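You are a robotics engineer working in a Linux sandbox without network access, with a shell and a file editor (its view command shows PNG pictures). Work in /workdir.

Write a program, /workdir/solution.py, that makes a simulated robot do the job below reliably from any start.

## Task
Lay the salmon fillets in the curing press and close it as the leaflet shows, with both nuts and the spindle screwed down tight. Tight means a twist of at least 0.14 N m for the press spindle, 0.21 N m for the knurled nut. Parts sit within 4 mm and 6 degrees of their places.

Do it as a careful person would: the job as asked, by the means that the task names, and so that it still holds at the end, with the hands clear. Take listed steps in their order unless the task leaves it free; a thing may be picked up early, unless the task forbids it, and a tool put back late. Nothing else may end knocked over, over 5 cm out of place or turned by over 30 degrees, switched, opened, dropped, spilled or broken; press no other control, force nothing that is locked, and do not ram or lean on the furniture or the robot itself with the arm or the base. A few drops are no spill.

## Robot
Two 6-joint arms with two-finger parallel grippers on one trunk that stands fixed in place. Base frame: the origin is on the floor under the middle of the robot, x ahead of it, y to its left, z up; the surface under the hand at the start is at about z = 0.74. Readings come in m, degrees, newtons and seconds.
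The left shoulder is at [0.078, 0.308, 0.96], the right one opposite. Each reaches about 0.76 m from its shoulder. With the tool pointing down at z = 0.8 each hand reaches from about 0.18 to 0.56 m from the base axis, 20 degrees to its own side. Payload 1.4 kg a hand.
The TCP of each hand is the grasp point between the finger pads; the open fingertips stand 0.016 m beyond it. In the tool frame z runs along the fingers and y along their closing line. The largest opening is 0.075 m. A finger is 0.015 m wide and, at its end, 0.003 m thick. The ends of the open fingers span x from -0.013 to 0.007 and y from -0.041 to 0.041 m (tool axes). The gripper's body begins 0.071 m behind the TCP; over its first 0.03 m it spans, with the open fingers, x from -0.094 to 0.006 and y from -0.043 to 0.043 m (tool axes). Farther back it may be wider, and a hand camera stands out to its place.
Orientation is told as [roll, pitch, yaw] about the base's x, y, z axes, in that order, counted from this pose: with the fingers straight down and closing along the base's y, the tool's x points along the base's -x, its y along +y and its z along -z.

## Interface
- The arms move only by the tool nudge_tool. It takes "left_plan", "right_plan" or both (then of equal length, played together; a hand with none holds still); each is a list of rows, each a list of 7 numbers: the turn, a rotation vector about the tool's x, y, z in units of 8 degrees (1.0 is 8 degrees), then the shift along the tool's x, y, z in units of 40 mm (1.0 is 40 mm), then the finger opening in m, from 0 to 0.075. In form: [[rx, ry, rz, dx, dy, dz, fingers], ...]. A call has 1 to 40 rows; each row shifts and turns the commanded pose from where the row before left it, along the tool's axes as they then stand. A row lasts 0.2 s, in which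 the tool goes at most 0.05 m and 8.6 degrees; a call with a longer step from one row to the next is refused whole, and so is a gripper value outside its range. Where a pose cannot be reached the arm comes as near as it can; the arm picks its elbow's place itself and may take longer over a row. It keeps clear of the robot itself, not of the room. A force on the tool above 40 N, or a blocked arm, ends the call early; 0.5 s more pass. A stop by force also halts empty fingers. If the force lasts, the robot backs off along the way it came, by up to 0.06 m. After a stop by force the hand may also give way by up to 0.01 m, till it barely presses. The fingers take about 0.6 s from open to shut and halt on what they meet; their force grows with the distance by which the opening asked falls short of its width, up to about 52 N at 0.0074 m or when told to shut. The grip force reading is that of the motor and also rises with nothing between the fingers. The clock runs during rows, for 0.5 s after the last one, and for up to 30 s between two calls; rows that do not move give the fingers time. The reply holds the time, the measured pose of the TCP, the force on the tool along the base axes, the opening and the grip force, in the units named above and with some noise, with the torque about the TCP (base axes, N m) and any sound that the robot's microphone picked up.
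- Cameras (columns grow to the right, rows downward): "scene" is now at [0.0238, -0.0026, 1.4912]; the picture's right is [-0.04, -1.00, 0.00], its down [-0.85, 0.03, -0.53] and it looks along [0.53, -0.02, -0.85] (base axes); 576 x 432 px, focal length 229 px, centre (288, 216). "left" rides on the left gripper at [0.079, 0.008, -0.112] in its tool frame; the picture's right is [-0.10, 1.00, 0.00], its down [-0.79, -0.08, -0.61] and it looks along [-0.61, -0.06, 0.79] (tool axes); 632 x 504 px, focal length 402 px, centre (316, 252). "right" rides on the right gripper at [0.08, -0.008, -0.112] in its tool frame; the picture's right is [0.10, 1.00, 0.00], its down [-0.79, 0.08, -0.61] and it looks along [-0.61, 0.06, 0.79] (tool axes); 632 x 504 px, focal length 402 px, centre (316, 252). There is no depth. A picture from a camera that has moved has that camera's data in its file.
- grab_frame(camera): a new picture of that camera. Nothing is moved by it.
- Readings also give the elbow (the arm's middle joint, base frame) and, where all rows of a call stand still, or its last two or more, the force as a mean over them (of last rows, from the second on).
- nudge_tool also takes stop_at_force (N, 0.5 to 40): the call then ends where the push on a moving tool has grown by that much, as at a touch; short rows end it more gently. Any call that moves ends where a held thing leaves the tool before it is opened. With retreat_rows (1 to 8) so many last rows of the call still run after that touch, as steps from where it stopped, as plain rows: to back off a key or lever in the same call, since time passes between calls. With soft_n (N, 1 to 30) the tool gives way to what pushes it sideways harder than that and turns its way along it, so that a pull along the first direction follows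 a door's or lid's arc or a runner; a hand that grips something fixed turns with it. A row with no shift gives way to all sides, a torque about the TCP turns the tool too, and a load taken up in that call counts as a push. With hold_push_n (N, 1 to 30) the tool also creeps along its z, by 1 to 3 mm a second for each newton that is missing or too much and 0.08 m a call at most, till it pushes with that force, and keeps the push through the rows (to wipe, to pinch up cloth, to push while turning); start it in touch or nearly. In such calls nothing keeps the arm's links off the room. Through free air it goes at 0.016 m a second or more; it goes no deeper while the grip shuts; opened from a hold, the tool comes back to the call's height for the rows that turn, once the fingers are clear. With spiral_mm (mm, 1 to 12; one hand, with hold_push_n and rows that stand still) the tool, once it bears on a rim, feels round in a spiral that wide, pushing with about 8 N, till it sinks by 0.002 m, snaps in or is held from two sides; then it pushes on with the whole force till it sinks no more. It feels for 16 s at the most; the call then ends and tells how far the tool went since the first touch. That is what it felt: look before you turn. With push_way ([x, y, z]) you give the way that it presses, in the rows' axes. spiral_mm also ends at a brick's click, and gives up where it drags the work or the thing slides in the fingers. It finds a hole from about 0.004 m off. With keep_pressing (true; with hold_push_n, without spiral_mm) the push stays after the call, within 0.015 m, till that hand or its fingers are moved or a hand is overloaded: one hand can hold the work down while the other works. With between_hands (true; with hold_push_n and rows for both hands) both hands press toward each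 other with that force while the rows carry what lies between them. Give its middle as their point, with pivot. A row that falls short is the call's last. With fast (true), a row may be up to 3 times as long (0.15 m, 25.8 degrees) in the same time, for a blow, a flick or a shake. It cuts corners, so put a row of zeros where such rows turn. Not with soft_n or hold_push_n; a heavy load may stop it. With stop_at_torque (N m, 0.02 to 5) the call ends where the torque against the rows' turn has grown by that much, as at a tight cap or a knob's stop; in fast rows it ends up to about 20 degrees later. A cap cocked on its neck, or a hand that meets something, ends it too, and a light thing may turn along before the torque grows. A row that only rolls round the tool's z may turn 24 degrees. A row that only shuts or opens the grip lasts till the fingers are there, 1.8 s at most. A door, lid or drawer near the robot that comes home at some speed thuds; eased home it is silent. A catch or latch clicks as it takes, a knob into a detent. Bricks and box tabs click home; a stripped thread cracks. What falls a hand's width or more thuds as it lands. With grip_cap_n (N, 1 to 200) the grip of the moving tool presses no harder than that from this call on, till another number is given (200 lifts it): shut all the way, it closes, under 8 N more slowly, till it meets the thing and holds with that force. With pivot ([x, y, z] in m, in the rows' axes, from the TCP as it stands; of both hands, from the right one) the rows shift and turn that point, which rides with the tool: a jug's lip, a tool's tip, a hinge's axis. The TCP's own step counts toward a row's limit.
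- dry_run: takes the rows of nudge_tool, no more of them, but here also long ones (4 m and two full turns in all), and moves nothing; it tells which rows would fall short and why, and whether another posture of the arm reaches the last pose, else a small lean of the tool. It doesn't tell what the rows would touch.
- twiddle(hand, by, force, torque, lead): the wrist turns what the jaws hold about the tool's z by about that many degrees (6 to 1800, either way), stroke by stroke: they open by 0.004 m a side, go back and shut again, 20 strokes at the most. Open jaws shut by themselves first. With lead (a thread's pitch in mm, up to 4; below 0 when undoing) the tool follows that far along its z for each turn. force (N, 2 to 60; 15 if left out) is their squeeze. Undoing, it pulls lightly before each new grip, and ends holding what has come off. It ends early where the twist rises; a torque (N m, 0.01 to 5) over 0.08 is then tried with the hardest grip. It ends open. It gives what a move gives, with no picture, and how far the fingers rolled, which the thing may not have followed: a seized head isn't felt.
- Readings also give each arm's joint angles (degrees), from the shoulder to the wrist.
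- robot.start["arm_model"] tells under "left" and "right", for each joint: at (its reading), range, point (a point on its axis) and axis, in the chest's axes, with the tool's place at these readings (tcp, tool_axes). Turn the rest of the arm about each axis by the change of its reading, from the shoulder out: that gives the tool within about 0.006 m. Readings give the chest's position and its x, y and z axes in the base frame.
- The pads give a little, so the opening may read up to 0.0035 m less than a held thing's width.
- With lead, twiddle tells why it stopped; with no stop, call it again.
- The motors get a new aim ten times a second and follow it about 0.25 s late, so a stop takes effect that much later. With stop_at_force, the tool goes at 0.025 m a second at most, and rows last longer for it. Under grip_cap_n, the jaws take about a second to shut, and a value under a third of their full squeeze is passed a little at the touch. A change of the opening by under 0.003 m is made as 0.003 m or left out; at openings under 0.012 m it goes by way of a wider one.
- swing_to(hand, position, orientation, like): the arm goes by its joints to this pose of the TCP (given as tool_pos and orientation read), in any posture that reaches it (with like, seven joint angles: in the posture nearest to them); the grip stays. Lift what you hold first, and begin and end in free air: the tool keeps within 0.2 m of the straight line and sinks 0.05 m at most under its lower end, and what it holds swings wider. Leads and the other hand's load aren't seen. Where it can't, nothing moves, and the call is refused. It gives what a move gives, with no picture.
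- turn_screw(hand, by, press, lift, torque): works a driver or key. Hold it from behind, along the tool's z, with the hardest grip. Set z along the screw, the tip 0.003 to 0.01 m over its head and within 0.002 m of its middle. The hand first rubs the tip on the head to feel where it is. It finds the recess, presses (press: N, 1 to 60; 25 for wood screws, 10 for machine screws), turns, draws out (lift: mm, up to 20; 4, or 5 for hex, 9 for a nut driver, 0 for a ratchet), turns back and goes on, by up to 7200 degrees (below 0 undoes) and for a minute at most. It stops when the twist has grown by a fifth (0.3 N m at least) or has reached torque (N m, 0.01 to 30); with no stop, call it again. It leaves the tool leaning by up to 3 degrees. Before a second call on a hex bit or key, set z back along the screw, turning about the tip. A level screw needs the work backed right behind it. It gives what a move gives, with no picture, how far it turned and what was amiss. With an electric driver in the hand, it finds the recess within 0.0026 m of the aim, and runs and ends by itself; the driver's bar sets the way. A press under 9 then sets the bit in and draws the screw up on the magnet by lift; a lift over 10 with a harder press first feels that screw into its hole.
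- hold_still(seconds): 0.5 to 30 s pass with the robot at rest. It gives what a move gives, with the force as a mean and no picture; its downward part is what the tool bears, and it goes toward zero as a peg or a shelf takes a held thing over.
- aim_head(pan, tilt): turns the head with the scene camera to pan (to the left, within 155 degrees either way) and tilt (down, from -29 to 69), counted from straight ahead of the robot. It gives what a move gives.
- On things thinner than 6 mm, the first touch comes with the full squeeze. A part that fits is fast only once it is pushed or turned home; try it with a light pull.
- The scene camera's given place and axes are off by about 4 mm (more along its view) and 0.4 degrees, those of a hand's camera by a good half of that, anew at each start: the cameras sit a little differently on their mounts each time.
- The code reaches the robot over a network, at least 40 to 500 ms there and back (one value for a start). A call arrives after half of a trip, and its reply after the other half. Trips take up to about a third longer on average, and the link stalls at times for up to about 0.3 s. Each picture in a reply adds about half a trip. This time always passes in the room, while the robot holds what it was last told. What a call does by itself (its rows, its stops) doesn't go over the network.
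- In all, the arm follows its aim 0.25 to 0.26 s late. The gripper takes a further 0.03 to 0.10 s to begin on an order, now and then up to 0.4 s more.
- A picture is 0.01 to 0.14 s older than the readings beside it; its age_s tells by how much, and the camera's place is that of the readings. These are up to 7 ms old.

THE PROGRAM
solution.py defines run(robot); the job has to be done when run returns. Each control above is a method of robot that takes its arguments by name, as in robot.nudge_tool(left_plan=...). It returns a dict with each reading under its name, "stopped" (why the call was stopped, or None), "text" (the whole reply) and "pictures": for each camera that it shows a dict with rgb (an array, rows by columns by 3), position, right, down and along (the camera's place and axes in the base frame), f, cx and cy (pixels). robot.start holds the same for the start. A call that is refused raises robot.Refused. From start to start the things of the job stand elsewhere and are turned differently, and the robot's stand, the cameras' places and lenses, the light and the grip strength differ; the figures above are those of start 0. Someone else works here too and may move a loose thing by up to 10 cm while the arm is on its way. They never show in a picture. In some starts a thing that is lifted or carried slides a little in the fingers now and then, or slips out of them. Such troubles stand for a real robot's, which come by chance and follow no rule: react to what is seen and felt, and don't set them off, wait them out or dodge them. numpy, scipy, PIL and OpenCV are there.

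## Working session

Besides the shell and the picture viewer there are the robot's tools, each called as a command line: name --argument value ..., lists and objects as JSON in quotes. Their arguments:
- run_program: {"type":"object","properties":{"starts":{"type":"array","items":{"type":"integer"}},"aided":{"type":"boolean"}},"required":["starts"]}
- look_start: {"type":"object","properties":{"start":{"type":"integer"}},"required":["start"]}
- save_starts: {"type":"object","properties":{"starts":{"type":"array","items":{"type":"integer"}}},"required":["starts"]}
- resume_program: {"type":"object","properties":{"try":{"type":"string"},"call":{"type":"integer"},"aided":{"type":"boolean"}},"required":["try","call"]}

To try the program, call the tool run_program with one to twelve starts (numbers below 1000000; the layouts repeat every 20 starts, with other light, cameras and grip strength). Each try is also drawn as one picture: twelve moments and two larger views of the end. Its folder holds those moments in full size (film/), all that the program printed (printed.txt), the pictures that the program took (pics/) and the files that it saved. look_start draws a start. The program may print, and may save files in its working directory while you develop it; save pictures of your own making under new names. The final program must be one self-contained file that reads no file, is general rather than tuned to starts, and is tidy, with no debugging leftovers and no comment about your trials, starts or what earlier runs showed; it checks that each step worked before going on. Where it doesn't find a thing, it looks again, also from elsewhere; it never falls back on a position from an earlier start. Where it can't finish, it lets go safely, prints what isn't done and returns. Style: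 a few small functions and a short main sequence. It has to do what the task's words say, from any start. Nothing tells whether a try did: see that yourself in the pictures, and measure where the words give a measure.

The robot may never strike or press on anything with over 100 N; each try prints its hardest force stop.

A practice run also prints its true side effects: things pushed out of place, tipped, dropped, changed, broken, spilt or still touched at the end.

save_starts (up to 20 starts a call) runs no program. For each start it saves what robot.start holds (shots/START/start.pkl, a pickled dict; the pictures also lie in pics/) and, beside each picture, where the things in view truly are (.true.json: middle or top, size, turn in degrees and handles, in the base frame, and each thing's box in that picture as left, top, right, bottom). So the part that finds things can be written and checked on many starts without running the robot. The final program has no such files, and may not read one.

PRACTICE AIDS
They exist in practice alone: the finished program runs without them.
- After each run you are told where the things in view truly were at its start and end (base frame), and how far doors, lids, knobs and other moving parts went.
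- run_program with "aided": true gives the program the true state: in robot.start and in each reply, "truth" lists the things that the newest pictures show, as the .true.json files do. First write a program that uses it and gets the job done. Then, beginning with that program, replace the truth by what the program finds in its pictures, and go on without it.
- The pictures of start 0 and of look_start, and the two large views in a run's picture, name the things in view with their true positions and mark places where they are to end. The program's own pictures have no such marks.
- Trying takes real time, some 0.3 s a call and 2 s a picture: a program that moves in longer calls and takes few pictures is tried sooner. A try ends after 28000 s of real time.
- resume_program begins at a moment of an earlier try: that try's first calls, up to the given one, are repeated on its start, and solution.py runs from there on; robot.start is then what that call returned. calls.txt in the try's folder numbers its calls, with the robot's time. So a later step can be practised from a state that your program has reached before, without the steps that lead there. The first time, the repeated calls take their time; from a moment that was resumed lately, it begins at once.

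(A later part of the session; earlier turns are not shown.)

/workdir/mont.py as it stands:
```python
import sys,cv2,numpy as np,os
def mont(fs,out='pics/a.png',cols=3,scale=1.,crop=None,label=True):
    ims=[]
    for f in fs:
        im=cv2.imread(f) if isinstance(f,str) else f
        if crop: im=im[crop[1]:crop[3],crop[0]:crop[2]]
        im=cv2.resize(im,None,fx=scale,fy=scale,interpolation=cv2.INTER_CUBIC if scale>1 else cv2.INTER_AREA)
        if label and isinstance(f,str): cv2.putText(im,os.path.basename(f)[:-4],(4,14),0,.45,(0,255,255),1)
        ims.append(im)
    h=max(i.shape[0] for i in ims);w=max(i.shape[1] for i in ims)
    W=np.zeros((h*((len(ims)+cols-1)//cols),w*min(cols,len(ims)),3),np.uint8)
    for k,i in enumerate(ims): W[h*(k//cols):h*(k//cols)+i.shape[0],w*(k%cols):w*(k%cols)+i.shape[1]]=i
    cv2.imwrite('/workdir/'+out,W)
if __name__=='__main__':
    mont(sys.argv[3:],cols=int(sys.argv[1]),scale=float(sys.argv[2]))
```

```bash
cd /workdir && cat src/f_plan.py src/g_cell.py src/h_skill.py dev.py x1.py
```

```text
# ---------------------------------------------------------------- clearance, grips and routes

@functools.cache
def hand_spheres(opening):
    """Spheres on the gripper, in the tool's frame: rows of x, y, z, radius and the clearance wanted."""
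    points = []
    for side in ENDS:
        sections = finger(opening, side)
        for z in np.r_[0:2:.5, 2:9.01:.5]:
            a, b, c, d = sections[int(min(z, 8))] * (1 - z + int(min(z, 8))) + sections[int(min(z, 8)) + 1] * (z - int(min(z, 8)))
            count = 2 + int((a - d)[0] / .009)
            points += [*np.linspace(a, d, count), *np.linspace(b, c, count)]
    points += [*(skin_of(slab(100, 86, -90, -71, '', x=-44)[0], .013))]
    spheres = np.vstack([np.c_[points, np.zeros(len(points))],
                         np.linspace([-.044, 0, -.115, .03], [-.044, 0, -.166, .03], 4),
                         np.linspace([-.015, 0, -.115, .008], [.07, 0, -.112, .008], 8),
                         [[.08, y, -.112, .017] for y in (-.008, .008)]])
    return np.c_[spheres, .002 + .045 * np.minimum(norm(spheres[:, :3] - [0, 0, .016], axis=1), .2)]


def arm_spheres(arm, q, opening, load):
    """The same for the whole arm and its load, in the room."""
    links = arm.stance() @ arm.links(q + arm.slack(q))
    hand = hand_spheres(round(opening, 3))
    limbs = np.vstack([apply(links[4], [[.03, 0, 0], [.06, 0, 0]]), apply(links[3], [[0, 0, 0], [0, 0, -.04]]),
                       apply(links[2], np.linspace([.06, 0, .06], [.22, 0, .06], 6))])
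    parts = [np.c_[apply(links[6], hand[:, :3]), hand[:, 3:]], np.c_[limbs, np.tile([.036, .01], (len(limbs), 1))]]
    if load:
        skin = apply(links[6] @ load.place, load.kind.skin)
        parts.append(np.c_[skin, np.tile([0, .004], (len(skin), 1))])
    return np.vstack(parts)


class Space:
    """The obstacles: the table and the parts, one of which may be put elsewhere or left out."""

    def __init__(self, world, moved=None, to=None):
        poses = {thing: to if thing is moved else thing.pose for thing in world.things if thing is moved or not thing.holder}
        self.bodies = [(thing.kind, T[:3, 3], inv(T)) for thing, T in poses.items() if T is not None]

    def gaps(self, spheres):
        """The distance to each near obstacle, as a share of what is wanted."""
        points, radii, wanted = spheres[:, :3], spheres[:, 3], spheres[:, 4]
        low, high = points.min(0), points.max(0)
        gaps = [((points[:, 2] - TABLE - radii) / wanted).min()]
        for kind, centre, back in self.bodies:
            if norm(centre - np.clip(centre, low, high)) < kind.radius + .06:
                local = apply(back, points)
                k = (abs(local - kind.box[0]) - kind.box[1]).max(1) < radii + 3 * wanted
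                if k.any():
                    gaps.append(((kind.distance(local[k]) - radii[k]) / wanted[k]).min())
        return np.array(gaps)

    def crowding(self, arm, q, opening):
        gaps = self.gaps(arm_spheres(arm, q, opening, None))
        return (np.maximum(0, 2.5 - gaps) ** 3).sum() / 4 if gaps.min() > .4 else np.inf


def strain(q):
    """The cost of a posture near the arm's limits."""
    if q is None:
        return np.inf
    return (max(0, 50 - q[2]) / 25) ** 2 + (q[5] / 120) ** 2 * .3 + (q[5] / 120) ** 8 + ((q[4] - 90) / 80) ** 4 + (q[3] / 90) ** 8


def best_pose(space, arm, poses, openings, limit=np.inf):
    """The cheapest of these tool poses that has room and can be reached from above: cost, index, opening."""
    best = limit, None, None
    for cost, i, q in sorted((strain(q), i, q) for i, q in enumerate(map(arm.joints, poses))):
        if cost >= best[0]:
            break
        if arm.joints(shift(z=HOVER) @ poses[i]) is not None:
            best = min([best] + [(cost + space.crowding(arm, q, opening), i, opening) for opening in openings], key=lambda b: b[0])
    return best


def sites(width, low, high, spots=((0, 0),), turns=(0,), cost=0):
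    """Where a part is gripped (mm): at spots, across a width, with the fingertips down to low and the pads
    touching up to high. At turn 0 the fingers close along the part's y."""
    return [(cost + (x / 60) ** 2 * (len(spots) > 1), turn, np.array([x, y, width, low, high]) / 1000)
            for x, y in spots for turn in turns]


HOVER = .035
PAD = np.array([(x, 0, z) for z in range(-4, 17, 2) for x in np.linspace(np.interp(-z, -FINGER_Z, FINGER_BACK), 6.8, 5)]) / 1000
TILTS = (-30, -15, 0, 10, 20, 30, 38, 45, 50, 54, 58)
SITES = {
    DISH: sites(2.5, 12, 36, [(x, 57.75) for x in (-30, 0, 30)], (0, 180)) + sites(2.5, 12, 36, [(90.75, 0)], (90, 270), 1),
    RACK: sites(3, 32, 58, [(84.2, 0)], (90, 270)) + sites(32, 32, 58, [(84.2, 0)], (0, 180), 1),
    SACHET: sites(22, 3, 16, [(x, 0) for x in (-12, 0, 12)]),
    FILLET: sites(48, 4, 24, [(x, 0) for x in (-20, -10, 0, 10, 20)]) + sites(48, 12, 24, [(x, 0) for x in (-10, 0, 10)], cost=.5),
    LEMON: sites(42, 2, 10), CUCUMBER: sites(41, 2, 10), CAP: sites(37, 2, 14),
    PLATE: sites(27.5, 10, 26, turns=range(0, 180, 15)),
    BEAM: sites(38, 2, 20, [(x, 0) for x in (-90, -60, -30, 0, 30, 60, 90)]),
    COLLAR: sites(28, 1.5, 9), NUT: sites(30, 3, 16), SPINDLE: sites(44, 60, 75, turns=(0, 15, 30, 45))}
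LYING_SITES = sites(44, 14, 34, [(5, 0)], (0, 180))


def grip_at(size, turn, tilt, skew):
    """The tool's pose in the part's frame, tilted about the closing line, which may be askew to the level."""
    x, y, width, low, high = size
    R = spin('z', turn) @ spin('x', skew) @ spin('y', -tilt) @ DOWNWARD
    pad = apply(R, PAD)
    z = low - pad[:, 2].min() + abs(np.sin(np.radians(skew))) * (width / 2 + .004)
    middle = pad[pad[:, 2] < pad[:, 2].min() + high - low].mean(0)
    return shift(x - middle[0], y - middle[1], z) @ R


def grips(thing, rough):
    """Ways to hold the thing, cheapest first: cost, the tool's pose in the thing's frame, width.
    Rough grips may be askew."""
    kind, pose = thing.kind, thing.pose
    lying = lean(pose) > 45
    base = inv(pose) @ shift(*apply(pose, [0, 0, .0625])[:2], TABLE) @ spin('z', heading(pose[:3, 2])) if lying else np.eye(4)
    slants = [(0, 0)] + [(a, b) for a in (0, -20, 20, -35, 35) for b in (0, -10, 10, -18, 18)][1:] * (rough and kind.period > 0)
    found = [(cost + (tilt / 45) ** 2 + (tilt < 0) + (swing / 20) ** 2 + (skew / 10) ** 2,
              base @ grip_at(size, turn + swing, tilt, skew), size[2] / np.cos(np.radians(swing)))
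             for cost, turn, size in (LYING_SITES if lying else SITES[kind]) for tilt in TILTS for swing, skew in slants]
    return sorted(found, key=lambda grip: grip[0])


def turns_of(kind):
    return [spin('z', turn) for turn in range(0, 360, kind.period or 15)]


Plan = collections.namedtuple('Plan', 'cost arm grip width opening goal')


def choose(world, arms, thing, goals, rough=False, limit=30):
    """The best way to take the thing and bring it to one of the goals, or None."""
    here, best = Space(world), None
    turns = [np.eye(4)] if lean(thing.pose) > 45 else turns_of(thing.kind)
    for cost, G, width in grips(thing, rough):
        for arm in arms:
            if cost >= limit:
                return best
            openings = [min(width + gap, OPEN) for gap in (.007, .013, .022)]
            pick, k, opening = best_pose(here, arm, [thing.pose @ turn @ G for turn in turns], openings, limit - cost)
            if k is not None:
                put, goal = best_goal(world, arm, thing, turns[k] @ G, width, goals, limit - cost - pick)
                if goal is not None:
                    best = Plan(cost + pick + put, arm, turns[k] @ G, width, opening, goal)
                    limit = best.cost
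    return best


def best_goal(world, arm, thing, grip, width, goals, limit=np.inf):
    """The cheapest of the goals, in any of the thing's like turns, for this grip: cost and goal."""
    best = None
    for goal in goals:
        options = [goal] if lean(goal) > 45 else [goal @ turn for turn in turns_of(thing.kind)]
        cost, k, _ = best_pose(Space(world, thing), arm, [T @ grip for T in options], [width + .006], limit)
        if k is not None:
            limit, best = cost, options[k]
    return limit, best


def climb(arm, T, z):
    """Joint angles on the way from T up to the height z, drawing back as far as the reach asks."""
    path, back = [], 0
    for rise in np.linspace(0, z - T[2, 3], 2 + int((z - T[2, 3]) / .02))[1:] if z > T[2, 3] else []:
        while (q := arm.joints(shift(-back, 0, rise) @ T)) is None or q[2] < 26:
            back += .005
            if back > .2:
                return None
        path.append(q)
    return path


def route(world, arm, goal):
    """The lowest clear way to a pose, up, across and down: joint angles, and a step for each leg."""
    space, end, best = Space(world), arm.joints(goal), (-np.inf, None)
    if end is None:
        raise Trouble(f'the {arm.name} arm cannot reach that far')

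    def room(path):
        return min((space.gaps(arm_spheres(arm, q, max(arm.width, arm.opening), arm.load)).min() for q in path), default=9)
    for z in TABLE + np.array([0, .09, .13, .17, .21, .25, .29, .33]):
        up, down = climb(arm, arm.tool, z), climb(arm, goal, z)
        if up is not None and down is not None:
            a, b = ([arm.q] + up)[-1], ([end] + down)[-1]
            worth = min(room(np.linspace(a, b, 3 + int(abs(b - a).max() / 2.5))), 4 * room(up + down), 3)
            if worth > best[0]:
                best = worth, ([*up, b, *down[-2::-1], end], [.02] * len(up) + [.04] + [.02] * max(1, len(down)))
            if worth == 3:
                break
    if best[0] < 1:
        raise Trouble(f'the {arm.name} arm has no clear way')
    return best[1]


# ---------------------------------------------------------------- looking

STOCK = (BASE, LEAFLET, DISH, BOARD, PLATE, RACK, BEAM, BLOCK, FILLET, FILLET, LEMON, LEMON, CUCUMBER, CUCUMBER,
         COLLAR, COLLAR, NUT, NUT, SPINDLE, SACHET, CAP)


def viewpoint(arm, target, distance, tilt, roll=0., above=18.):
    """The pose from which the hand camera sees the target so many degrees above its picture's middle."""
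    T = hand_pose((0, 0, 0), heading(np.subtract(target, arm.shoulder)), tilt, roll)
    angle = np.radians(38 - above)
    return shift(*np.subtract(target, apply(T, arm.mount[:3, 3] + distance * np.array([-np.sin(angle), 0, np.cos(angle)])))) @ T


class Cell:
    """The robot and what it knows."""

    def __init__(self, robot):
        self.robot, self.world = robot, World()
        self.head = Head(self.world.belief)
        self.arms = [Arm(robot, name, self.world.belief) for name in ('left', 'right')]
        self.stock = [self.world.add(kind) for kind in STOCK]
        self.base, self.out = self.stock[0], None

    def park(self):
        if self.out:
            arm = self.out
            arm.follow(*route(self.world, arm, arm.home), rest=0, free=False)
            self.out = None

    def go(self, arm, goal):
        """Brings one arm to a pose, with the other out of the way."""
        if self.out is not arm:
            self.park()
        self.out = arm
        arm.follow(*route(self.world, arm, goal))

    def search(self, view):
        for thing in self.stock:
            if thing not in self.world.things:
                self.world.find(view, thing)

    def overview(self):
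        self.park()
        return View(self.robot.grab_frame(camera='scene')['pictures']['scene'], self.head)

    def look(self, arm):
        """Takes a picture with the hand and brings the belief up to date. Gives how well each thing fits."""
        view = self.last = arm.view()
        shares = self.world.review(view)
        for thing, share in shares.items():
            if share < .6 and thing.loose and self.world.find(view, thing, thing.pose[:3, 3], max(share + .15, .55)):
                shares[thing] = 1
        return shares

    def survey(self):
        """Finds all parts from above, then learns each arm's errors from views of the press."""
        for arm in self.arms:
            for turn in (0, -25, 25):
                arm.follow([arm.joints(hand_pose((.55, .3 * arm.side, 1.1), turn, 60))], .04)
                if arm.find_mount(View(self.robot.grab_frame(camera=arm.name)['pictures'][arm.name], arm)) > .7:
                    break
            arm.follow([arm.joints(arm.home)], .04)
        self.robot.aim_head(pan=0, tilt=54)
        view = self.overview()
        self.world.find_table(view)
        self.search(view)
        if self.base not in self.world.things:
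            raise Trouble('the press base was not found')
        middle = apply(self.base.pose, [0, 0, .03])
        for arm in self.arms:
            self.go(arm, viewpoint(arm, middle, .4, 15))
            doubt = self.world.belief.cov.copy()
            self.world.measure(arm.view(), self.base, .3)
            self.world.belief.cov = doubt
            self.look(arm)
            for target in ((middle, .36, 22, 60), (middle, .36, 22, -60), ((.44, .32 * arm.side, .75), .4, 6, 0, 14),
                           ((.68, .25 * arm.side, .75), .44, 20)):
                self.go(arm, viewpoint(arm, *target))
                self.look(arm)


# ---------------------------------------------------------------- taking and putting

SQUEEZE = {FILLET: 5, LEMON: 4, CUCUMBER: 4, SACHET: 5}
FINGERTIPS = np.array([0, 0, .01])


def confirm(cell, arm, thing):
    """Looks whether the thing still lies where it was."""
    before = thing.pose
    share = cell.look(arm).get(thing)
    if share is not None and share < .45:
        cell.world.forget(thing)
        raise Trouble(f'the {thing.kind.name} is not where it was')
    if thing.kind.distance(apply(inv(before) @ thing.pose, thing.kind.skin)).max() > .008:
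        raise Trouble(f'the {thing.kind.name} has moved')


def take(cell, thing, plan):
    arm, grip = plan.arm, plan.grip
    arm.opening = plan.opening
    cell.go(arm, shift(z=HOVER) @ thing.pose @ grip)
    confirm(cell, arm, thing)
    arm.trim(shift(z=HOVER) @ thing.pose @ grip, FINGERTIPS, .002)
    arm.glide(thing.pose @ grip)
    confirm(cell, arm, thing)
    arm.trim(thing.pose @ grip, FINGERTIPS, .0008)
    lifted = shift(z=HOVER) @ arm.tool
    arm.jaws(0, grip_cap_n=SQUEEZE.get(thing.kind, 200))
    cell.world.attach(thing, arm)
    arm.glide(lifted)
    check_hold(cell, arm)


def check_hold(cell, arm):
    thing = arm.load
    cell.world.belief.widen(thing, spread(.5, 1))
    share = cell.look(arm).get(thing)
    if share is not None and share < .4:
        raise Trouble(f'the {thing.kind.name} is not in the hand')


def bring(cell, arm, support, seat, heights):
    """Brings the load over its seat on the support, looking again at each height."""
    thing = arm.load

    def goal(z):
        return shift(z=z) @ support.pose @ seat @ inv(thing.place)
    cell.go(arm, goal(HOVER))
    check_hold(cell, arm)
    for z in heights:
        arm.glide(goal(z))
        check_hold(cell, arm)
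        arm.trim(goal(z), thing.place[:3, 3], .0006)
    return goal


def release(cell, arm):
    thing = arm.load
    cell.world.detach(thing)
    arm.jaws(arm.width + .008)
    arm.glide(shift(z=HOVER) @ arm.tool)
    return cell.look(arm).get(thing)


def put(cell, arm, support, seat, heights=(.012,)):
    goal = bring(cell, arm, support, seat, heights)
    arm.glide(goal(-.002), .005, free=False)
    check_hold(cell, arm)
    release(cell, arm)


# ======================= DEV HARNESS (not part of the final program)
import copyreg, pickle, os, time, traceback, glob, sys, types
np.set_printoptions(precision=1, suppress=True, linewidth=200)
KINDS = {k.name: k for k in list(globals().values()) if isinstance(k, Kind)}
class _Save(pickle.Pickler):
    def persistent_id(s, o):
        if isinstance(o, Kind): return ('kind', o.name)
        if isinstance(o, Spy): return ('robot', 0)
        if isinstance(o, View): return ('none', 0)
        if isinstance(o, type) and globals().get(o.__name__) is o and o.__module__ == Kind.__module__: return ('class', o.__name__)
class _Load(pickle.Unpickler):
    def persistent_load(s, p): return {'kind': lambda n: KINDS[n], 'robot': lambda n: SPY, 'none': lambda n: None, 'class': lambda n: globals()[n]}[p[0]](p[1])
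SPY = None
def log(*a):
    with open('log.txt', 'a') as f: print(f'[{SPY.calls:3d} {SPY.time:6.1f}]', *a, file=f)
class Spy:
    def __init__(s, r): s.r, s.calls, s.time, s.start, s.Refused, s.truth, s.reply, s.n = r, 0, r.start.get('time', 0), r.start, r.Refused, None, r.start, 0
    def __getattr__(s, name):
        def call(**kw):
            s.calls += 1
            r = getattr(s.r, name)(**kw); s.time = r.get('time', s.time); s.truth = r.get('truth') if name == 'grab_frame' else s.truth
            if name != 'grab_frame': s.reply = r
            with open('calls_full.txt', 'a') as f: print(s.calls, name, {k: (len(v) if k.endswith('plan') else v) for k, v in kw.items()}, '\n   ', r['text'].replace('\n', ' | ')[:1500], file=f)
            extra = [l for l in r['text'].split('\n') if not l.startswith(('time', 'left_', 'right_', 'chest', 'head', 'left joints', 'right joints'))] if name != 'grab_frame' else []
            if extra: log('   !', name, ' | '.join(extra)[:300])
            return r
        return call
def short(t): return t.kind.name.replace('press ', '').replace(' slice', '').split()[-1][:6]
def verr(cell, t):
    """error against the truth, relative to the base, mm"""
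    T = SPY.truth or []; out = ''
    for x in T:
        if x['name'] == 'press base': cell.tbase = x
    if not hasattr(cell, 'tbase'): return ''
    b = cell.tbase; B = shift(b['centre'][0], b['centre'][1], TABLE) @ spin('z', b['yaw']); E = cell.base.pose
    if (B[:3, 0] @ E[:3, 0]) < 0: B = B @ spin('z', 180)
    c = apply(B @ inv(E) @ t.pose, [0, 0, t.kind.height / 2]); d = [(c - x['centre'], x) for x in T if x['name'] == t.kind.name]
    if not d: return ''
    e, x = min(d, key=lambda a: norm(a[0]))
    return f"err{(e * 1000).round(0)} tilt {lean(t.pose):.0f}/{x['tilt']}"
FOCUS = [None]
_look = Cell.look
def look(cell, arm):
    t0 = time.process_time(); r = _look(cell, arm); v = cell.last; SPY.n += 1
    im = cv2.resize(v.rgb[..., ::-1], None, fx=2, fy=2, interpolation=cv2.INTER_CUBIC)
    for t in cell.world.things:
        for u in v.project(apply(t.pose, v.outline(t, cell.world.things)[0])):
            cv2.circle(im, tuple(int(a) for a in np.round(u * 2 + .5)), 1, (0, 255, 0) if r.get(t, 0) > .55 else (0, 0, 255), -1)
    cv2.imwrite(f'd{SPY.calls:04d}.jpg', im)
    f = arm.load or FOCUS[0]
    log('look', arm.name[0], f'{time.process_time() - t0:.1f}s', f'w{arm.width * 1000:.1f}', *([short(f), f'{r.get(f, -1):.2f}', verr(cell, f)] if f else []),
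        *(['inhand', f.place[:3, 3] * 1000] if f and f.holder else []), '| low:', *[f'{short(t)}{s:.1f}' for t, s in r.items() if s < .55])
    return r
Cell.look = look
_trim = Arm.trim
def trim(arm, goal, point, within):
    c = SPY.calls; a = (apply(goal, point) - apply(arm.tool, point)) * 1000; _trim(arm, goal, point, within)
    log('trim', a, '->', (apply(goal, point) - apply(arm.tool, point)) * 1000, f'{np.degrees(norm(untwist(inv(arm.tool) @ goal)[3:])):.1f}deg', SPY.calls - c, 'calls')
Arm.trim = trim
_take = take
def take(cell, thing, plan):
    FOCUS[0] = thing; G = plan.grip
    log('TAKE', short(thing), thing.pose[:3, 3] * 1000, plan.arm.name, f'cost {plan.cost:.1f} tilt {np.degrees(np.arctan2(-G[2, 0], -G[2, 2])):.0f} skew {np.degrees(np.arcsin(G[2, 1])):.0f} open {plan.opening * 1000:.0f} at', apply(G, FINGERTIPS) * 1000)
    return _take(cell, thing, plan)
def snap(cell, tag):
    SPY.hold_still(seconds=.5)
    with open(f'snap_{SPY.time:.1f}.pkl', 'wb') as f: _Save(f).dump((cell, SPY.calls))
    log('SNAP', tag)
def restore():
    """the cell of the snapshot taken at the time at which this try begins"""
    s = os.getcwd().split('_start')[-1]
    files = sorted(glob.glob(f'/workdir/runs/*_start{s}/snap_*.pkl'), key=lambda f: (abs(float(f.split('snap_')[1][:-4]) - SPY.time) // .3, -os.path.getmtime(f)))
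    with open(files[0], 'rb') as f: cell, SPY.calls = _Load(f).load()
    log('RESTORED', files[0]); return cell
def run(robot):
    global SPY
    SPY = Spy(robot)
    try: experiment(SPY)
    except Exception: log(traceback.format_exc()); print(traceback.format_exc()[-600:])
    log('END cpu', round(time.process_time()))
def at(x,y,z,t=0): return shift(x/1000,y/1000,z/1000)@spin('z',t)
SEATS=[(DISH,at(0,0,22.5)),(RACK,at(0,0,25)),(SACHET,at(0,0,33.3,90)),(FILLET,at(-46,0,33.3,90)),(FILLET,at(46,0,33.3,90)),
      (CUCUMBER,at(-46,23,59.3)),(LEMON,at(46,23,59.3)),(LEMON,at(-46,-23,59.3)),(CUCUMBER,at(46,-23,59.3)),(PLATE,at(0,0,69)),(CAP,at(0,0,85))]
def experiment(robot):
    cell=Cell(robot); cell.survey(); w=cell.world
    if cell.base.pose[1,0]>0:
        cell.base.place=cell.base.place@spin('z',180); A=np.eye(len(w.belief.cov)); A[np.ix_(cell.base.at,cell.base.at)]=adjoint(spin('z',180)); w.belief.cov=A@w.belief.cov@A.T
    snap(cell,'survey')
    for k,seat in SEATS:
        t=[t for t in w.of(k) if t.loose][0]
        p=choose(w,cell.arms,t,[cell.base.pose@seat])
        if p is None: log('no plan',k.name); return
        seat=inv(cell.base.pose)@p.goal
        take(cell,t,p); put(cell,p.arm,cell.base,seat); t.placed=True
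        log('PLACED',short(t),untwist(inv(cell.base.pose@seat)@t.pose)*[1e3,1e3,1e3,57,57,57]); snap(cell,k.name)
```

View /workdir/start0/pics/000_scene.png

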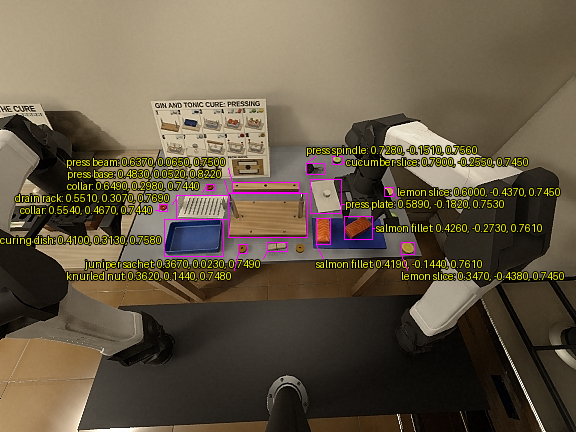

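```bash
cd /workdir && ls runs runs/008_start2 | head -80; cat runs/008_start2/log.txt | head -80; cat lib.py tr.py t18.py t12.py
```

```text
runs:
002_start3
003_start3
004_start3
005_start3
006_start23
006_start3
007_start0
007_start1
007_start12
007_start13
007_start14
007_start17
007_start2
007_start5
007_start6
007_start9
008_start14
008_start2
009_start1
009_start14
009_start25

runs/008_start2:
calls.txt
calls_full.txt
d0011.jpg
d0013.jpg
d0015.jpg
d0017.jpg
d0019.jpg
d0023.jpg
d0025.jpg
d0027.jpg
d0029.jpg
d0031.jpg
d0035.jpg
d0039.jpg
d0043.jpg
d0045.jpg
d0047.jpg
d0053.jpg
d0056.jpg
d0059.jpg
d0062.jpg
d0069.jpg
film
film.png
log.txt
pics
printed.txt
snap_124.0.pkl
snap_76.4.pkl
solution.py
[ 11   28.9] look l 0.5s w75.1 | low:
[ 13   34.1] look l 0.2s w75.1 | low:
[ 15   40.1] look l 0.3s w75.1 | low:
[ 17   45.5] look l 0.2s w75.1 | low:
[ 19   48.8] look l 0.2s w75.1 | low:
[ 23   56.3] look r 0.4s w75.1 | low:
[ 25   61.4] look r 0.2s w75.1 | low:
[ 27   67.4] look r 0.2s w75.1 | low:
[ 29   70.9] look r 0.3s w75.1 | low:
[ 31   74.2] look r 0.2s w75.1 | low:
[ 32   76.4] SNAP survey
[ 32   76.4] TAKE dish [383.6 236.  739.8] left cost 0.5 tilt 20 skew 0 open 24 at [ 0.9 57.8 20. ]
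[ 35   85.1] look l 0.2s w24.3 dish 0.60 err[ 0.  1. -1.] tilt 0/0 | low:
[ 37   89.3] trim [-7.8 -1.7  2.2] -> [-0.1  0.1 -0.8] 0.3deg 2 calls
[ 39   91.4] look l 0.2s w24.3 dish 0.61 err[ 0.  1. -1.] tilt 0/0 | low:
[ 40   93.8] trim [-0.1  0.7  1. ] -> [-0.7  0.1  0. ] 0.6deg 1 calls
[ 43   97.4] look l 0.2s w2.7 dish 0.50 err[-1.  1. -1.] tilt 1/1 inhand [ 6.4 57.6 29.6] | low: dish0.5
[ 45  104.4] look l 0.6s w2.7 dish 0.70 err[-2. -3. -1.] tilt 1/1 inhand [ 6.1 57.7 28.8] | low:
[ 47  107.7] look l 0.2s w2.7 dish 0.69 err[-0. -3. -1.] tilt 0/1 inhand [ 5.9 57.7 28.8] | low:
[ 51  115.3] trim [1.2 1.1 0.3] -> [ 0.7 -1.   1. ] 0.4deg 4 calls
[ 53  117.5] look l 0.2s w2.7 dish 0.68 err[-0. -3. -1.] tilt 0/1 inhand [ 5.6 57.8 28.7] | low:
[ 56  121.7] look l 0.3s w10.8 dish 0.76 err[-1. -3. -1.] tilt 1/0 | low:
[ 56  121.7] PLACED dish [-2.7 -1.6  1.  -0.8 -0.4  0.1]
[ 57  124.0] SNAP curing dish
[ 57  124.0] TAKE rack [522.3 208.9 740. ] left cost 3.3 tilt 45 skew 0 open 45 at [-85.4   0.   41.1]
[ 59  128.5] look l 0.5s w44.8 rack 0.86 err[ 0.  0. -0.] tilt 0/0 | low:
[ 60  131.3] trim [-2.3  1.4 -2.5] -> [-1.5 -0.1 -0.9] 0.9deg 1 calls
[ 62  133.4] look l 0.5s w44.8 rack 0.76 err[ 0.  0. -0.] tilt 0/0 | low: sachet0.5
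[ 66  141.3] trim [ 1.7  1.2 -1.6] -> [ 1.7 -0.5  0.7] 0.5deg 4 calls
[ 69  144.9] look l 0.6s w31.3 rack 0.78 err[-0.  2.  1.] tilt 0/0 inhand [ 90.    0.9 -25.2] | low: dish0.5 sachet0.5
[ 69  144.9] Traceback (most recent call last):
  File "solution.py", line 1268, in run
    try: experiment(SPY)
         ~~~~~~~~~~^^^^^
  File "solution.py", line 1284, in experiment
    take(cell,t,p); put(cell,p.arm,cell.base,seat); t.placed=True
                    ~~~^^^^^^^^^^^^^^^^^^^^^^^^^^^
  File "solution.py", line 1185, in put
    goal = bring(cell, arm, support, seat, heights)
  File "solution.py", line 1167, in bring
    cell.go(arm, goal(HOVER))
    ~~~~~~~^^^^^^^^^^^^^^^^^^
  File "solution.py", line 1073, in go
    arm.follow(*route(self.world, arm, goal))
                ~~~~~^^^^^^^^^^^^^^^^^^^^^^^
  File "solution.py", line 1021, in route
    raise Trouble(f'the {arm.name} arm cannot reach that far')
<run_path>.Trouble: the left arm cannot reach that far

[ 69  144.9] END cpu 15
import os,sys,pickle,json,glob,time
for f in sorted(glob.glob('/workdir/src/*.py')): exec(compile(open(f).read(),f,'exec'))
np.set_printoptions(precision=3,suppress=True,linewidth=170)
from mont import mont
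import base as B_
def pics(run):
    L=[e for e in pickle.load(open(f'{run}/log.pkl','rb')) if e['kind']=='pic']
    for e in L: e['cam']['rgb']=cv2.imread(f"{run}/{e['file']}")[...,::-1].copy()
    return L
def truth(L):
    out=[]
    for e in L:
        for t in (e.get('truth') or []):
            if not any(o['name']==t['name'] and np.allclose(o['centre'],t['centre'],atol=.003) for o in out): out.append(t)
    return out
def top(view,z=.748,res=.002,x=(.25,.95),y=(-.65,.65)):
    Y,X=np.meshgrid(np.arange(y[1],y[0],-res),np.arange(x[1],x[0],-res))
    u=view.pixels(apply(inv(view.owner.camera),np.dstack([X,Y,0*X+z]))).astype(np.float32)
    return cv2.remap(view.rgb[...,::-1],u[...,0],u[...,1],cv2.INTER_CUBIC)
def overlay(view,things,S=1,col=(0,255,0),im=None,only=None):
    if im is None: im=cv2.resize(view.rgb[...,::-1],None,fx=S,fy=S,interpolation=cv2.INTER_CUBIC)
    for t in only or things:
        P,D=view.outline(t,things)
        for u in view.pixels(apply(inv(view.owner.camera)@t.pose,P)):
            x,y=np.round((u+.5)*S-.5).astype(int)
            if 0<=y<im.shape[0] and 0<=x<im.shape[1]: im[y,x]=col
    return im
STARTS=(0,1,2,5,6,9,12,13,14,17)
KINDS={k.name:k for k in list(globals().values()) if isinstance(k,Kind)}
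def true_place(t):
    k=KINDS[t['name']]; yaw=t['yaw']+(90 if k in (FILLET,SACHET) else 0)
    if k is SPINDLE: return None
    return shift(*t['centre'][:2],t['centre'][2]-t['size'][2]/2)@spin('z',yaw)
import copyreg
def kind_named(n): return KINDS[n]
copyreg.pickle(Kind,lambda k:(kind_named,(k.name,)))
import json,sys,pickle
def things(s):
    out=[]
    for c in ['scene','left','right']:
        for t in json.load(open(f'shots/{s}/pics/000_{c}.true.json'))['things']:
            if not any(o['name']==t['name'] and o['centre']==t['centre'] for o in out): out.append(t)
    return out
if __name__=='__main__':
    from collections import defaultdict
    D=defaultdict(list)
    for s in range(20):
        for t in things(s): D[t['name']].append((s,t))
    for n,l in D.items():
        print(n, l[0][1]['size'], len(l), set(k for _,t in l for k in t))
        print('   ', '; '.join(f"{s}:({t['centre'][0]:.2f},{t['centre'][1]:.2f},{t['centre'][2]:.3f}) {t['yaw']:.0f}"+(f" t{t['tilt']}" if t['tilt'] else '') for s,t in l))
from lib import *
R=pickle.load(open('surv.pkl','rb'))
def seats(w):
    B=w.of(BASE)[0].pose; B=level(B,B[2,3])
    if B[1,0]>0: B=B@spin('z',180)
    at=lambda x,y,z,t=0: B@shift(x/1000,y/1000,z/1000)@spin('z',t)
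    return [(DISH,at(0,0,22.5)),(RACK,at(0,0,25)),(SACHET,at(0,0,33.3,90)),(FILLET,at(-46,0,33.3,90)),(FILLET,at(46,0,33.3,90)),
      (CUCUMBER,at(-46,23,59.3)),(LEMON,at(46,23,59.3)),(LEMON,at(-46,-23,59.3)),(CUCUMBER,at(46,-23,59.3)),(PLATE,at(0,0,69)),(CAP,at(0,0,85)),(BEAM,at(0,0,128.3)),
      (COLLAR,at(-118,0,148.3)),(COLLAR,at(118,0,148.3)),(NUT,at(-118,0,162)),(NUT,at(118,0,162)),(SPINDLE,at(0,0,146))]
def desc(p,t):
    G=p.grip; tilt=np.degrees(np.arctan2(-G[2,0],-G[2,2])); c=apply(G,[0,0,.01])
    return f"{p.arm.name[0]}{p.cost:.1f}/t{tilt:.0f}"+(f"x{c[0]*1000:.0f}" if t.kind.radius>.04 else '')+(f"w{p.width*1000:.0f}" if t.kind is RACK else '')+(f"s{np.degrees(np.arcsin(G[2,1])):.0f}" if abs(G[2,1])>.01 else '')
if __name__=='__main__':
  for s in [int(a) for a in sys.argv[1:]] or STARTS:
    w,V,C,T=R[s]; arms=[C['left'],C['right']]; done=[]; out=[]; t0=time.time()
    for k,goal in seats(w):
        t=[t for t in w.of(k) if t not in done]
        if not t: continue
        t=t[0]; done.append(t); p=choose(w,arms,t,[goal])
        if p is None and k.period:
            p=choose(w,arms,t,[goal],True)
        out.append(k.name.split()[-1][:4]+':'+(desc(p,t) if p else 'NONE')); t.place=goal
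    print(s,round(time.time()-t0),*out,flush=True)
from tr import *
import numpy as np
for s in range(20):
    o=[]
    for t in things(s):
        x,y,z=t['centre']; rl=np.hypot(x-.06,y-.3); rr=np.hypot(x-.06,y+.3)
        n=t['name'].split(); n=n[0][:3] if n[0] in('lemon','cucumber','thrust') else n[-1][:4]
        o.append(f"{n}({x*100:.0f},{y*100:.0f}){'L' if rl<rr else 'R'}{min(rl,rr)*100:.0f}"+(f"/{t['yaw']:.0f}" if n in('beam','plat','dish','rack','spin','fill','base','sach') else '')+(f"t{t['tilt']}" if t['tilt'] else ''))
    print(s,' '.join(o))
```

```bash
cd /workdir && python3 t12.py; cat mont.py; ls runs/005_start3 | head -60; python3 mont.py 2 1.3 runs/005_start3/v000.png runs/005_start3/v002.png runs/005_start3/v004.png runs/005_start3/v006.png
```

```text
0 base(48,5)L49/-92 dish(41,31)L35/-88 rack(55,31)L49/-94 fill(42,-14)R39/-96 lem(60,-44)R56 cuc(79,-26)R73 fill(43,-27)R37/-150 lem(35,-44)R32 cuc(48,-42)R43 sach(37,2)L41/-174 plat(59,-18)R54/-172 beam(64,6)L62/-92 coll(55,47)L52 coll(65,30)L59 spin(73,-15)R68/-171t74 nut(36,14)L34
1 base(46,4)L47/-90 dish(37,32)L31/-103 rack(52,32)L46/-90 fill(44,-34)R38/-130t7 lem(29,-18)R25t19 cuc(32,-31)R26 fill(35,-24)R30/-89 lem(32,-44)R30 cuc(48,-22)R43 sach(32,7)L35/-6 plat(59,-22)R54/-84 thr(48,-44)R44 beam(69,-0)R70/-6 coll(50,44)L47 coll(56,47)L53 spin(75,-20)R70/-115t74
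2 base(48,-6)R48/-95 dish(38,24)L32/-88 rack(52,22)L46/-90 fill(31,-30)R25/130 lem(50,-50)R48 cuc(38,-41)R34 fill(36,-56)R40/-87 lem(40,-30)R34 cuc(50,-43)R46 sach(33,-4)R37/-161 plat(55,-28)R49/-6 thr(58,-53)R57 beam(60,-7)R59/-90 coll(48,38)L43 coll(60,18)L56 spin(59,-40)R54/175
3 base(52,5)L52/-79 dish(44,35)L38/-92 rack(57,34)L51/-90 fill(74,-12)R71/132 lem(46,-33)R40 cuc(47,-45)R43 fill(40,-20)R36/73 lem(38,-43)R35 cuc(55,-36)R50 sach(35,1)L42/-57 plat(58,-20)R53/-87 thr(77,-37)R71 beam(65,4)L65/-90 coll(66,41)L61 coll(67,22)L61 spin(62,-43)R57/0t74
4 base(49,4)L50/-91 dish(37,31)L31/-92 rack(50,31)L44/-90 fill(35,-17)R32/-83 lem(42,-32)R36 cuc(31,-45)R29 fill(37,-24)R31/-77 lem(31,-37)R26t13 cuc(52,-43)R48 sach(32,4)L36/113 plat(52,-22)R47/-90 thr(71,-18)R66 beam(60,4)L60/-90 coll(60,41)L55 coll(61,23)L55 spin(72,-28)R66/68t74
5 base(48,12)L46/-89 dish(37,42)L33/85 rack(51,38)L46/-88 fill(37,-8)R38/-94 lem(30,-23)R25t20 cuc(71,-24)R65 fill(37,-16)R34/-88 lem(46,-38)R41 cuc(44,-29)R38t19 sach(32,10)L33/-3 plat(54,-20)R49/2 thr(71,-6)R69 beam(61,11)L58/-90 coll(60,48)L57 spin(59,-38)R54/-31t74 nut(33,3)L38
6 base(54,5)L54/-90 dish(43,32)L37/-93 rack(57,32)L51/-92 fill(37,-12)R36/-177 lem(35,-39)R30t16 cuc(46,-42)R42 fill(40,-22)R35/-84 lem(41,-36)R36 sach(40,-0)R45/148 plat(58,-21)R53/-94 thr(56,-44)R51 beam(65,4)L65/-90 coll(66,37)L61 coll(45,48)L43 spin(79,-20)R74/133t74 nut(42,12)L40
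7 base(46,5)L47/-92 dish(36,34)L30/79 rack(51,31)L45/-91 fill(36,-16)R33/-91 lem(31,-43)R29 cuc(36,-36)R30 fill(38,-30)R32/-94 lem(47,-38)R42 cuc(43,-45)R40 sach(34,6)L37/18 plat(52,-22)R46/-93 thr(65,-14)R62 beam(69,-2)R69/-158 spin(67,-25)R61/-129t74 nut(33,14)L32 nut(33,-6)R36
8 base(51,10)L50/-87 dish(42,36)L36/-93 rack(56,36)L51/-94 fill(44,-10)R43/101 cuc(39,-40)R34 fill(36,-23)R31/-32 lem(47,-34)R41t19 cuc(74,-20)R69 sach(37,12)L36/-168 plat(57,-15)R53/-91 beam(65,11)L62/-92 coll(45,51)L44 coll(66,36)L60 spin(68,-11)R64/89t74 nut(35,21)L30 nut(39,-2)R43
9 base(46,6)L47/-92 dish(36,34)L31/88 rack(51,33)L45/-90 fill(39,-19)R35/-47 lem(34,-28)R28 cuc(44,-34)R39 fill(34,-41)R30/-60t7 lem(57,-44)R53 cuc(50,-42)R45 sach(32,1)L39/-2 plat(52,-22)R47/-90 thr(65,-43)R60 beam(76,-9)R73/-98 coll(50,47)L47 coll(61,28)L55 spin(69,-28)R63/49t74
10 base(48,6)L48/-86 dish(37,36)L32/-86 rack(52,32)L46/-90 fill(76,-24)R71/-157 lem(33,-17)R30 cuc(31,-37)R26 fill(36,-26)R31/-64 lem(35,-44)R32 cuc(59,-44)R55 sach(32,12)L32/109 plat(51,-20)R46/-94 thr(47,-33)R42 beam(60,4)L60/-90 coll(51,44)L48 coll(61,27)L55 spin(46,-40)R42/-76t74
11 base(46,-6)R47/-88 dish(37,24)L32/-83 rack(51,18)L47/-89 fill(72,-34)R66/94 lem(42,-31)R36 cuc(65,-25)R59 fill(33,-32)R27/-108 lem(39,-54)R40 cuc(30,-47)R29t18 sach(32,1)L39/-42 plat(52,-32)R46/-90 beam(59,-6)R59/-94 coll(61,24)L56 coll(55,31)L49 spin(52,-52)R51/110t74 nut(60,12)L57
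12 base(53,6)L53/-91 dish(42,32)L36/-101 rack(58,36)L52/-90 fill(34,-16)R32/11t16 lem(46,-19)R42 cuc(77,-15)R73 fill(40,-27)R34/77 lem(40,-38)R35 cuc(72,-23)R66 sach(35,4)L39/-1 plat(56,-20)R51/-92 thr(55,-32)R49 beam(66,3)L65/-89 coll(64,24)L58 coll(66,33)L60 spin(54,-42)R50/36t74
13 base(48,5)L48/-86 dish(34,33)L29/-91 rack(49,34)L43/-101 fill(70,-15)R66/121 lem(42,-16)R39 cuc(41,-29)R35 fill(33,-18)R29/-35 lem(38,-43)R35 cuc(54,-42)R49 sach(34,-1)R40/144 plat(53,-22)R47/-89 thr(51,-34)R45 beam(60,4)L60/-90 coll(51,52)L50 coll(61,28)L55 spin(74,-30)R68/131t74
14 base(46,-1)R49/-90 dish(35,25)L29/-89 rack(49,27)L43/-80 fill(35,-22)R31/-89 lem(34,-49)R34 cuc(39,-35)R34 fill(36,-29)R30/-83 lem(30,-37)R25t22 cuc(40,-41)R35 sach(32,0)R40/83 plat(50,-26)R45/-94 thr(49,-45)R45 beam(70,-19)R65/-89 coll(54,43)L49 coll(58,9)L56 nut(33,10)L34
15 base(47,-0)R51/-91 dish(38,28)L32/-88 rack(57,40)L52/91 fill(38,-41)R34/83 lem(44,-49)R42 cuc(51,-43)R47 fill(36,-28)R30/-90 lem(36,-49)R36 cuc(48,-33)R42 sach(32,9)L33/153 plat(63,-24)R58/-4 thr(72,-38)R66 beam(59,-1)R61/-92 coll(53,21)L48 coll(52,28)L46 spin(48,-21)R43/117t74
16 base(47,6)L48/-93 dish(38,36)L32/-82 rack(52,32)L46/-90 fill(29,-14)R28/-8t13 lem(49,-35)R44 cuc(29,-36)R24t13 fill(38,-27)R32/-10 lem(44,-44)R41 sach(33,8)L35/41 plat(51,-20)R46/-95 thr(70,-16)R66 beam(60,4)L60/-91 coll(54,45)L50 coll(61,24)L55 spin(71,-1)R71/137t74 nut(32,17)L29
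17 base(49,-2)R52/-91 dish(42,33)L36/78 rack(57,26)L51/-90 fill(42,-23)R37/-92 lem(50,-50)R48 cuc(35,-38)R30t18 fill(42,-30)R36/-86 lem(36,-46)R34t17 cuc(45,-42)R41 sach(37,16)L34/-97 plat(57,-26)R51/-85 thr(77,-25)R71 beam(66,2)L66/-90 coll(47,18)L43 coll(66,25)L60 spin(77,-40)R72/-10t73
18 base(46,-6)R46/-90 dish(38,19)L34/91 rack(52,22)L46/-90 fill(39,-25)R33/-92 lem(31,-56)R36 cuc(54,-54)R53 fill(39,-33)R33/-86 lem(36,-42)R32 cuc(45,-54)R46 sach(34,-11)R34/15 plat(52,-32)R46/-90 thr(70,-26)R64 beam(57,-2)R58/-89 coll(29,23)L24 coll(59,35)L54 spin(77,-12)R73/4t74
19 base(49,-1)R52/-89 dish(36,29)L30/-88 rack(52,31)L46/-91 fill(37,-22)R32/-93 lem(30,-36)R25t16 cuc(31,-49)R32 fill(41,-39)R36/-40 lem(51,-46)R47 cuc(76,-37)R70 sach(35,-8)R36/-2 plat(52,-26)R46/-90 thr(44,-50)R42 beam(60,-1)R61/-90 coll(61,38)L56 coll(32,3)L37 spin(61,-48)R58/-81t74
import sys,cv2,numpy as np,os
def mont(fs,out='pics/a.png',cols=3,scale=1.,crop=None,label=True):
    ims=[]
    for f in fs:
        im=cv2.imread(f) if isinstance(f,str) else f
        if crop: im=im[crop[1]:crop[3],crop[0]:crop[2]]
        im=cv2.resize(im,None,fx=scale,fy=scale,interpolation=cv2.INTER_CUBIC if scale>1 else cv2.INTER_AREA)
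        if label and isinstance(f,str): cv2.putText(im,os.path.basename(f)[:-4],(4,14),0,.45,(0,255,255),1)
        ims.append(im)
    h=max(i.shape[0] for i in ims);w=max(i.shape[1] for i in ims)
    W=np.zeros((h*((len(ims)+cols-1)//cols),w*min(cols,len(ims)),3),np.uint8)
    for k,i in enumerate(ims): W[h*(k//cols):h*(k//cols)+i.shape[0],w*(k%cols):w*(k%cols)+i.shape[1]]=i
    cv2.imwrite('/workdir/'+out,W)
if __name__=='__main__':
    mont(sys.argv[3:],cols=int(sys.argv[1]),scale=float(sys.argv[2]))
calls.txt
film
film.png
log.pkl
pics
printed.txt
solution.py
v000_left_s4.png
v001_left_s5.png
v002_left_s3.png
v003_left_s6.png
v004_left_s4.png
v005_left_s5.png
v006_left_s3.png
v007_left_s6.png
v008_left_dish.png
v009_left_dish.png
v010_left_rack.png
v011_left_rack.png
v012_left_rack.png
v013_left_collar.png
v014_left_base.png
v015_left_post.png
v016_left_post.png
v017_left_nut.png
v018_left_away.png
v019_right_lemon.png
v020_right_fillet.png
v021_right_sachet.png
v022_right_mid.png
v023_right_plate.png
v024_right_plate.png
v025_right_spindle.png
v026_right_stand.png
v027_right_cap.png
v028_right_beam.png
v029_right_base.png
v030_right_grip.png
v031_left_own.png
v032_right_grip.png
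v033_left_own.png
v034_right_grip.png
v035_left_own.png
v036_right_grip.png
v037_left_own.png
v038_right_grip.png
v039_left_own.png[ WARN:0@0.008] global loadsave.cpp:275 findDecoder imread_('runs/005_start3/v000.png'): can't open/read file: check file path/integrity
Traceback (most recent call last):
  File "/workdir/mont.py", line 15, in <module>
    mont(sys.argv[3:],cols=int(sys.argv[1]),scale=float(sys.argv[2]))
    ~~~~^^^^^^^^^^^^^^^^^^^^^^^^^^^^^^^^^^^^^^^^^^^^^^^^^^^^^^^^^^^^^
  File "/workdir/mont.py", line 7, in mont
    im=cv2.resize(im,None,fx=scale,fy=scale,interpolation=cv2.INTER_CUBIC if scale>1 else cv2.INTER_AREA)
cv2.error: OpenCV(4.12.0) /io/opencv/modules/imgproc/src/resize.cpp:4208: error: (-215:Assertion failed) !ssize.empty() in function 'resize'
```

View /workdir/pics/a.png

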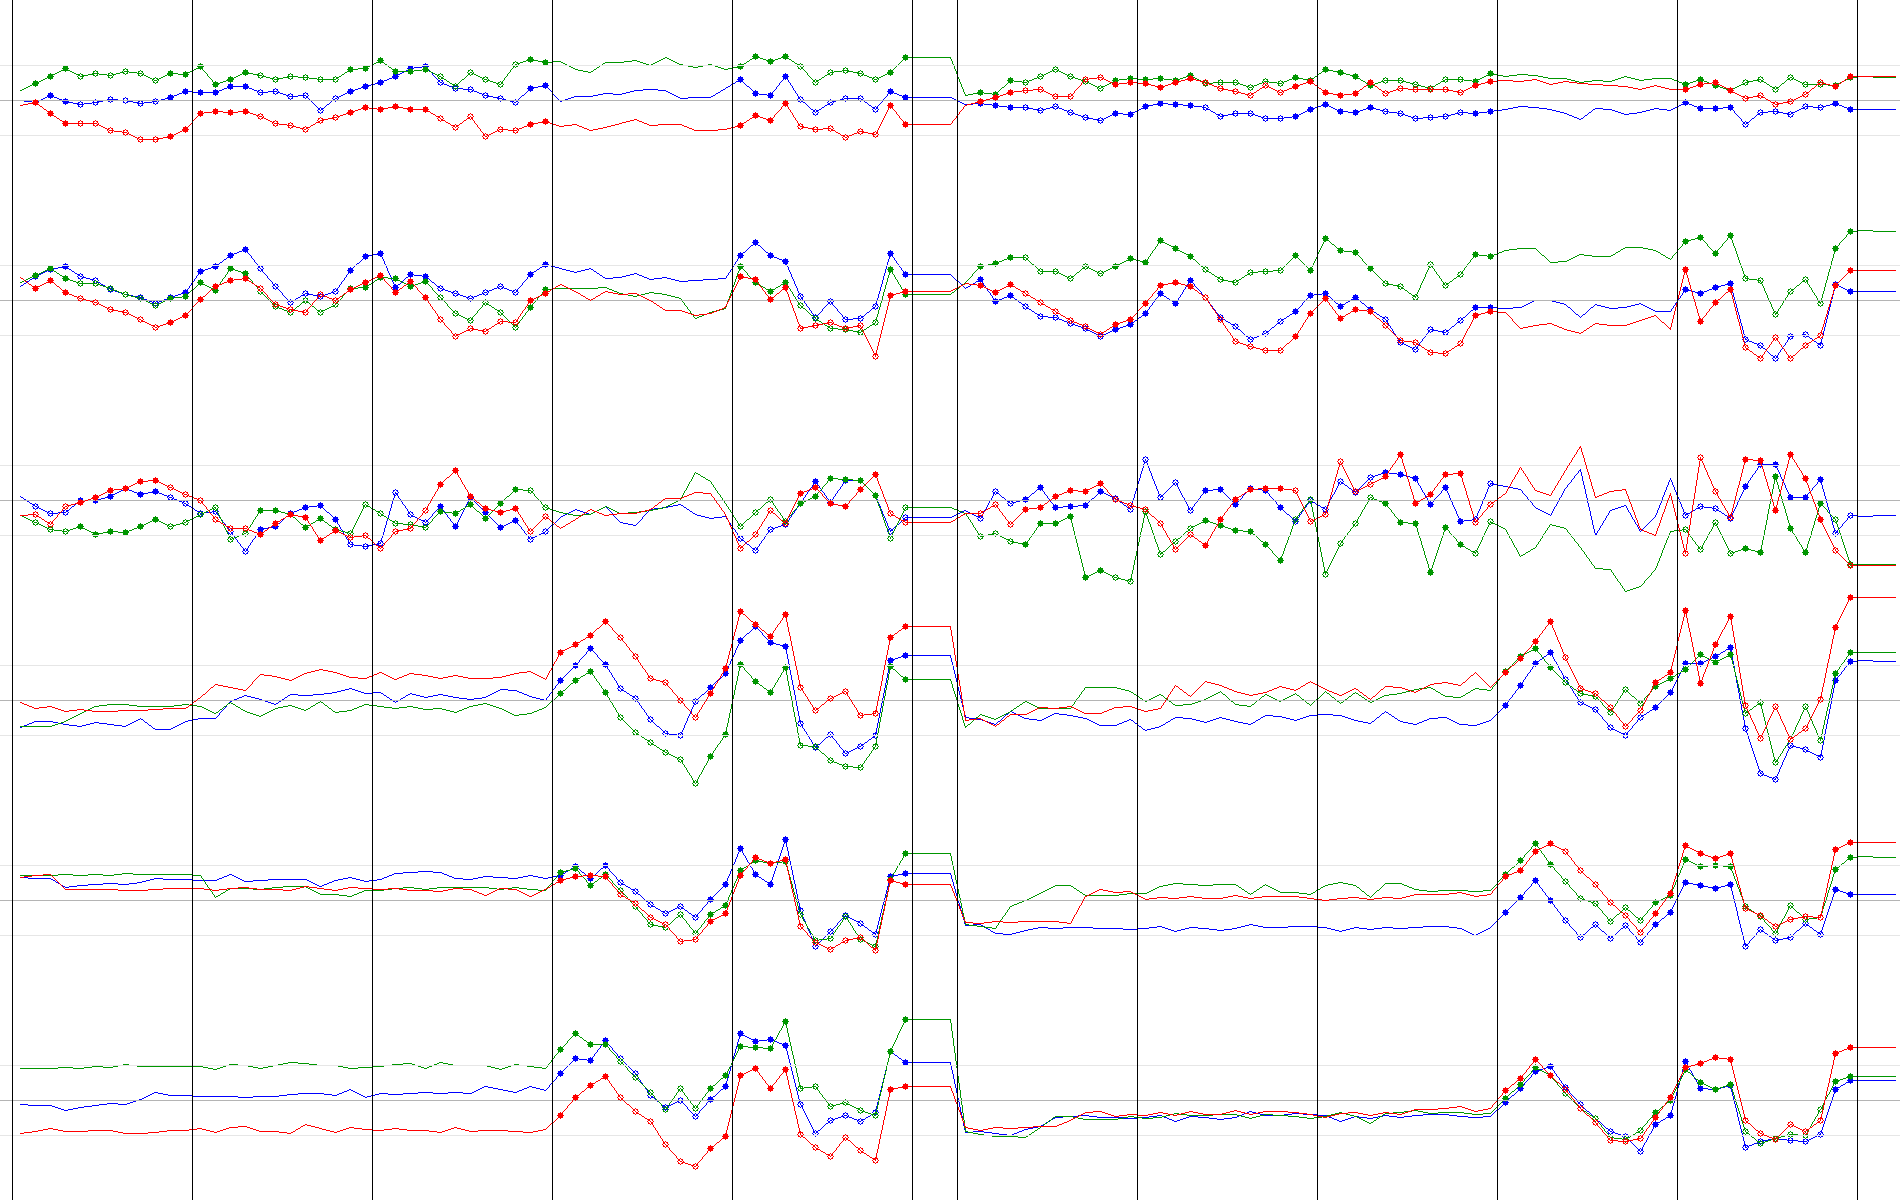

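```bash
cd /workdir && R=runs/005_start3; python3 mont.py 3 1 $R/v001* $R/v003* $R/v006* $R/v014* $R/v025* $R/v028*
```

```text
(no output)
```

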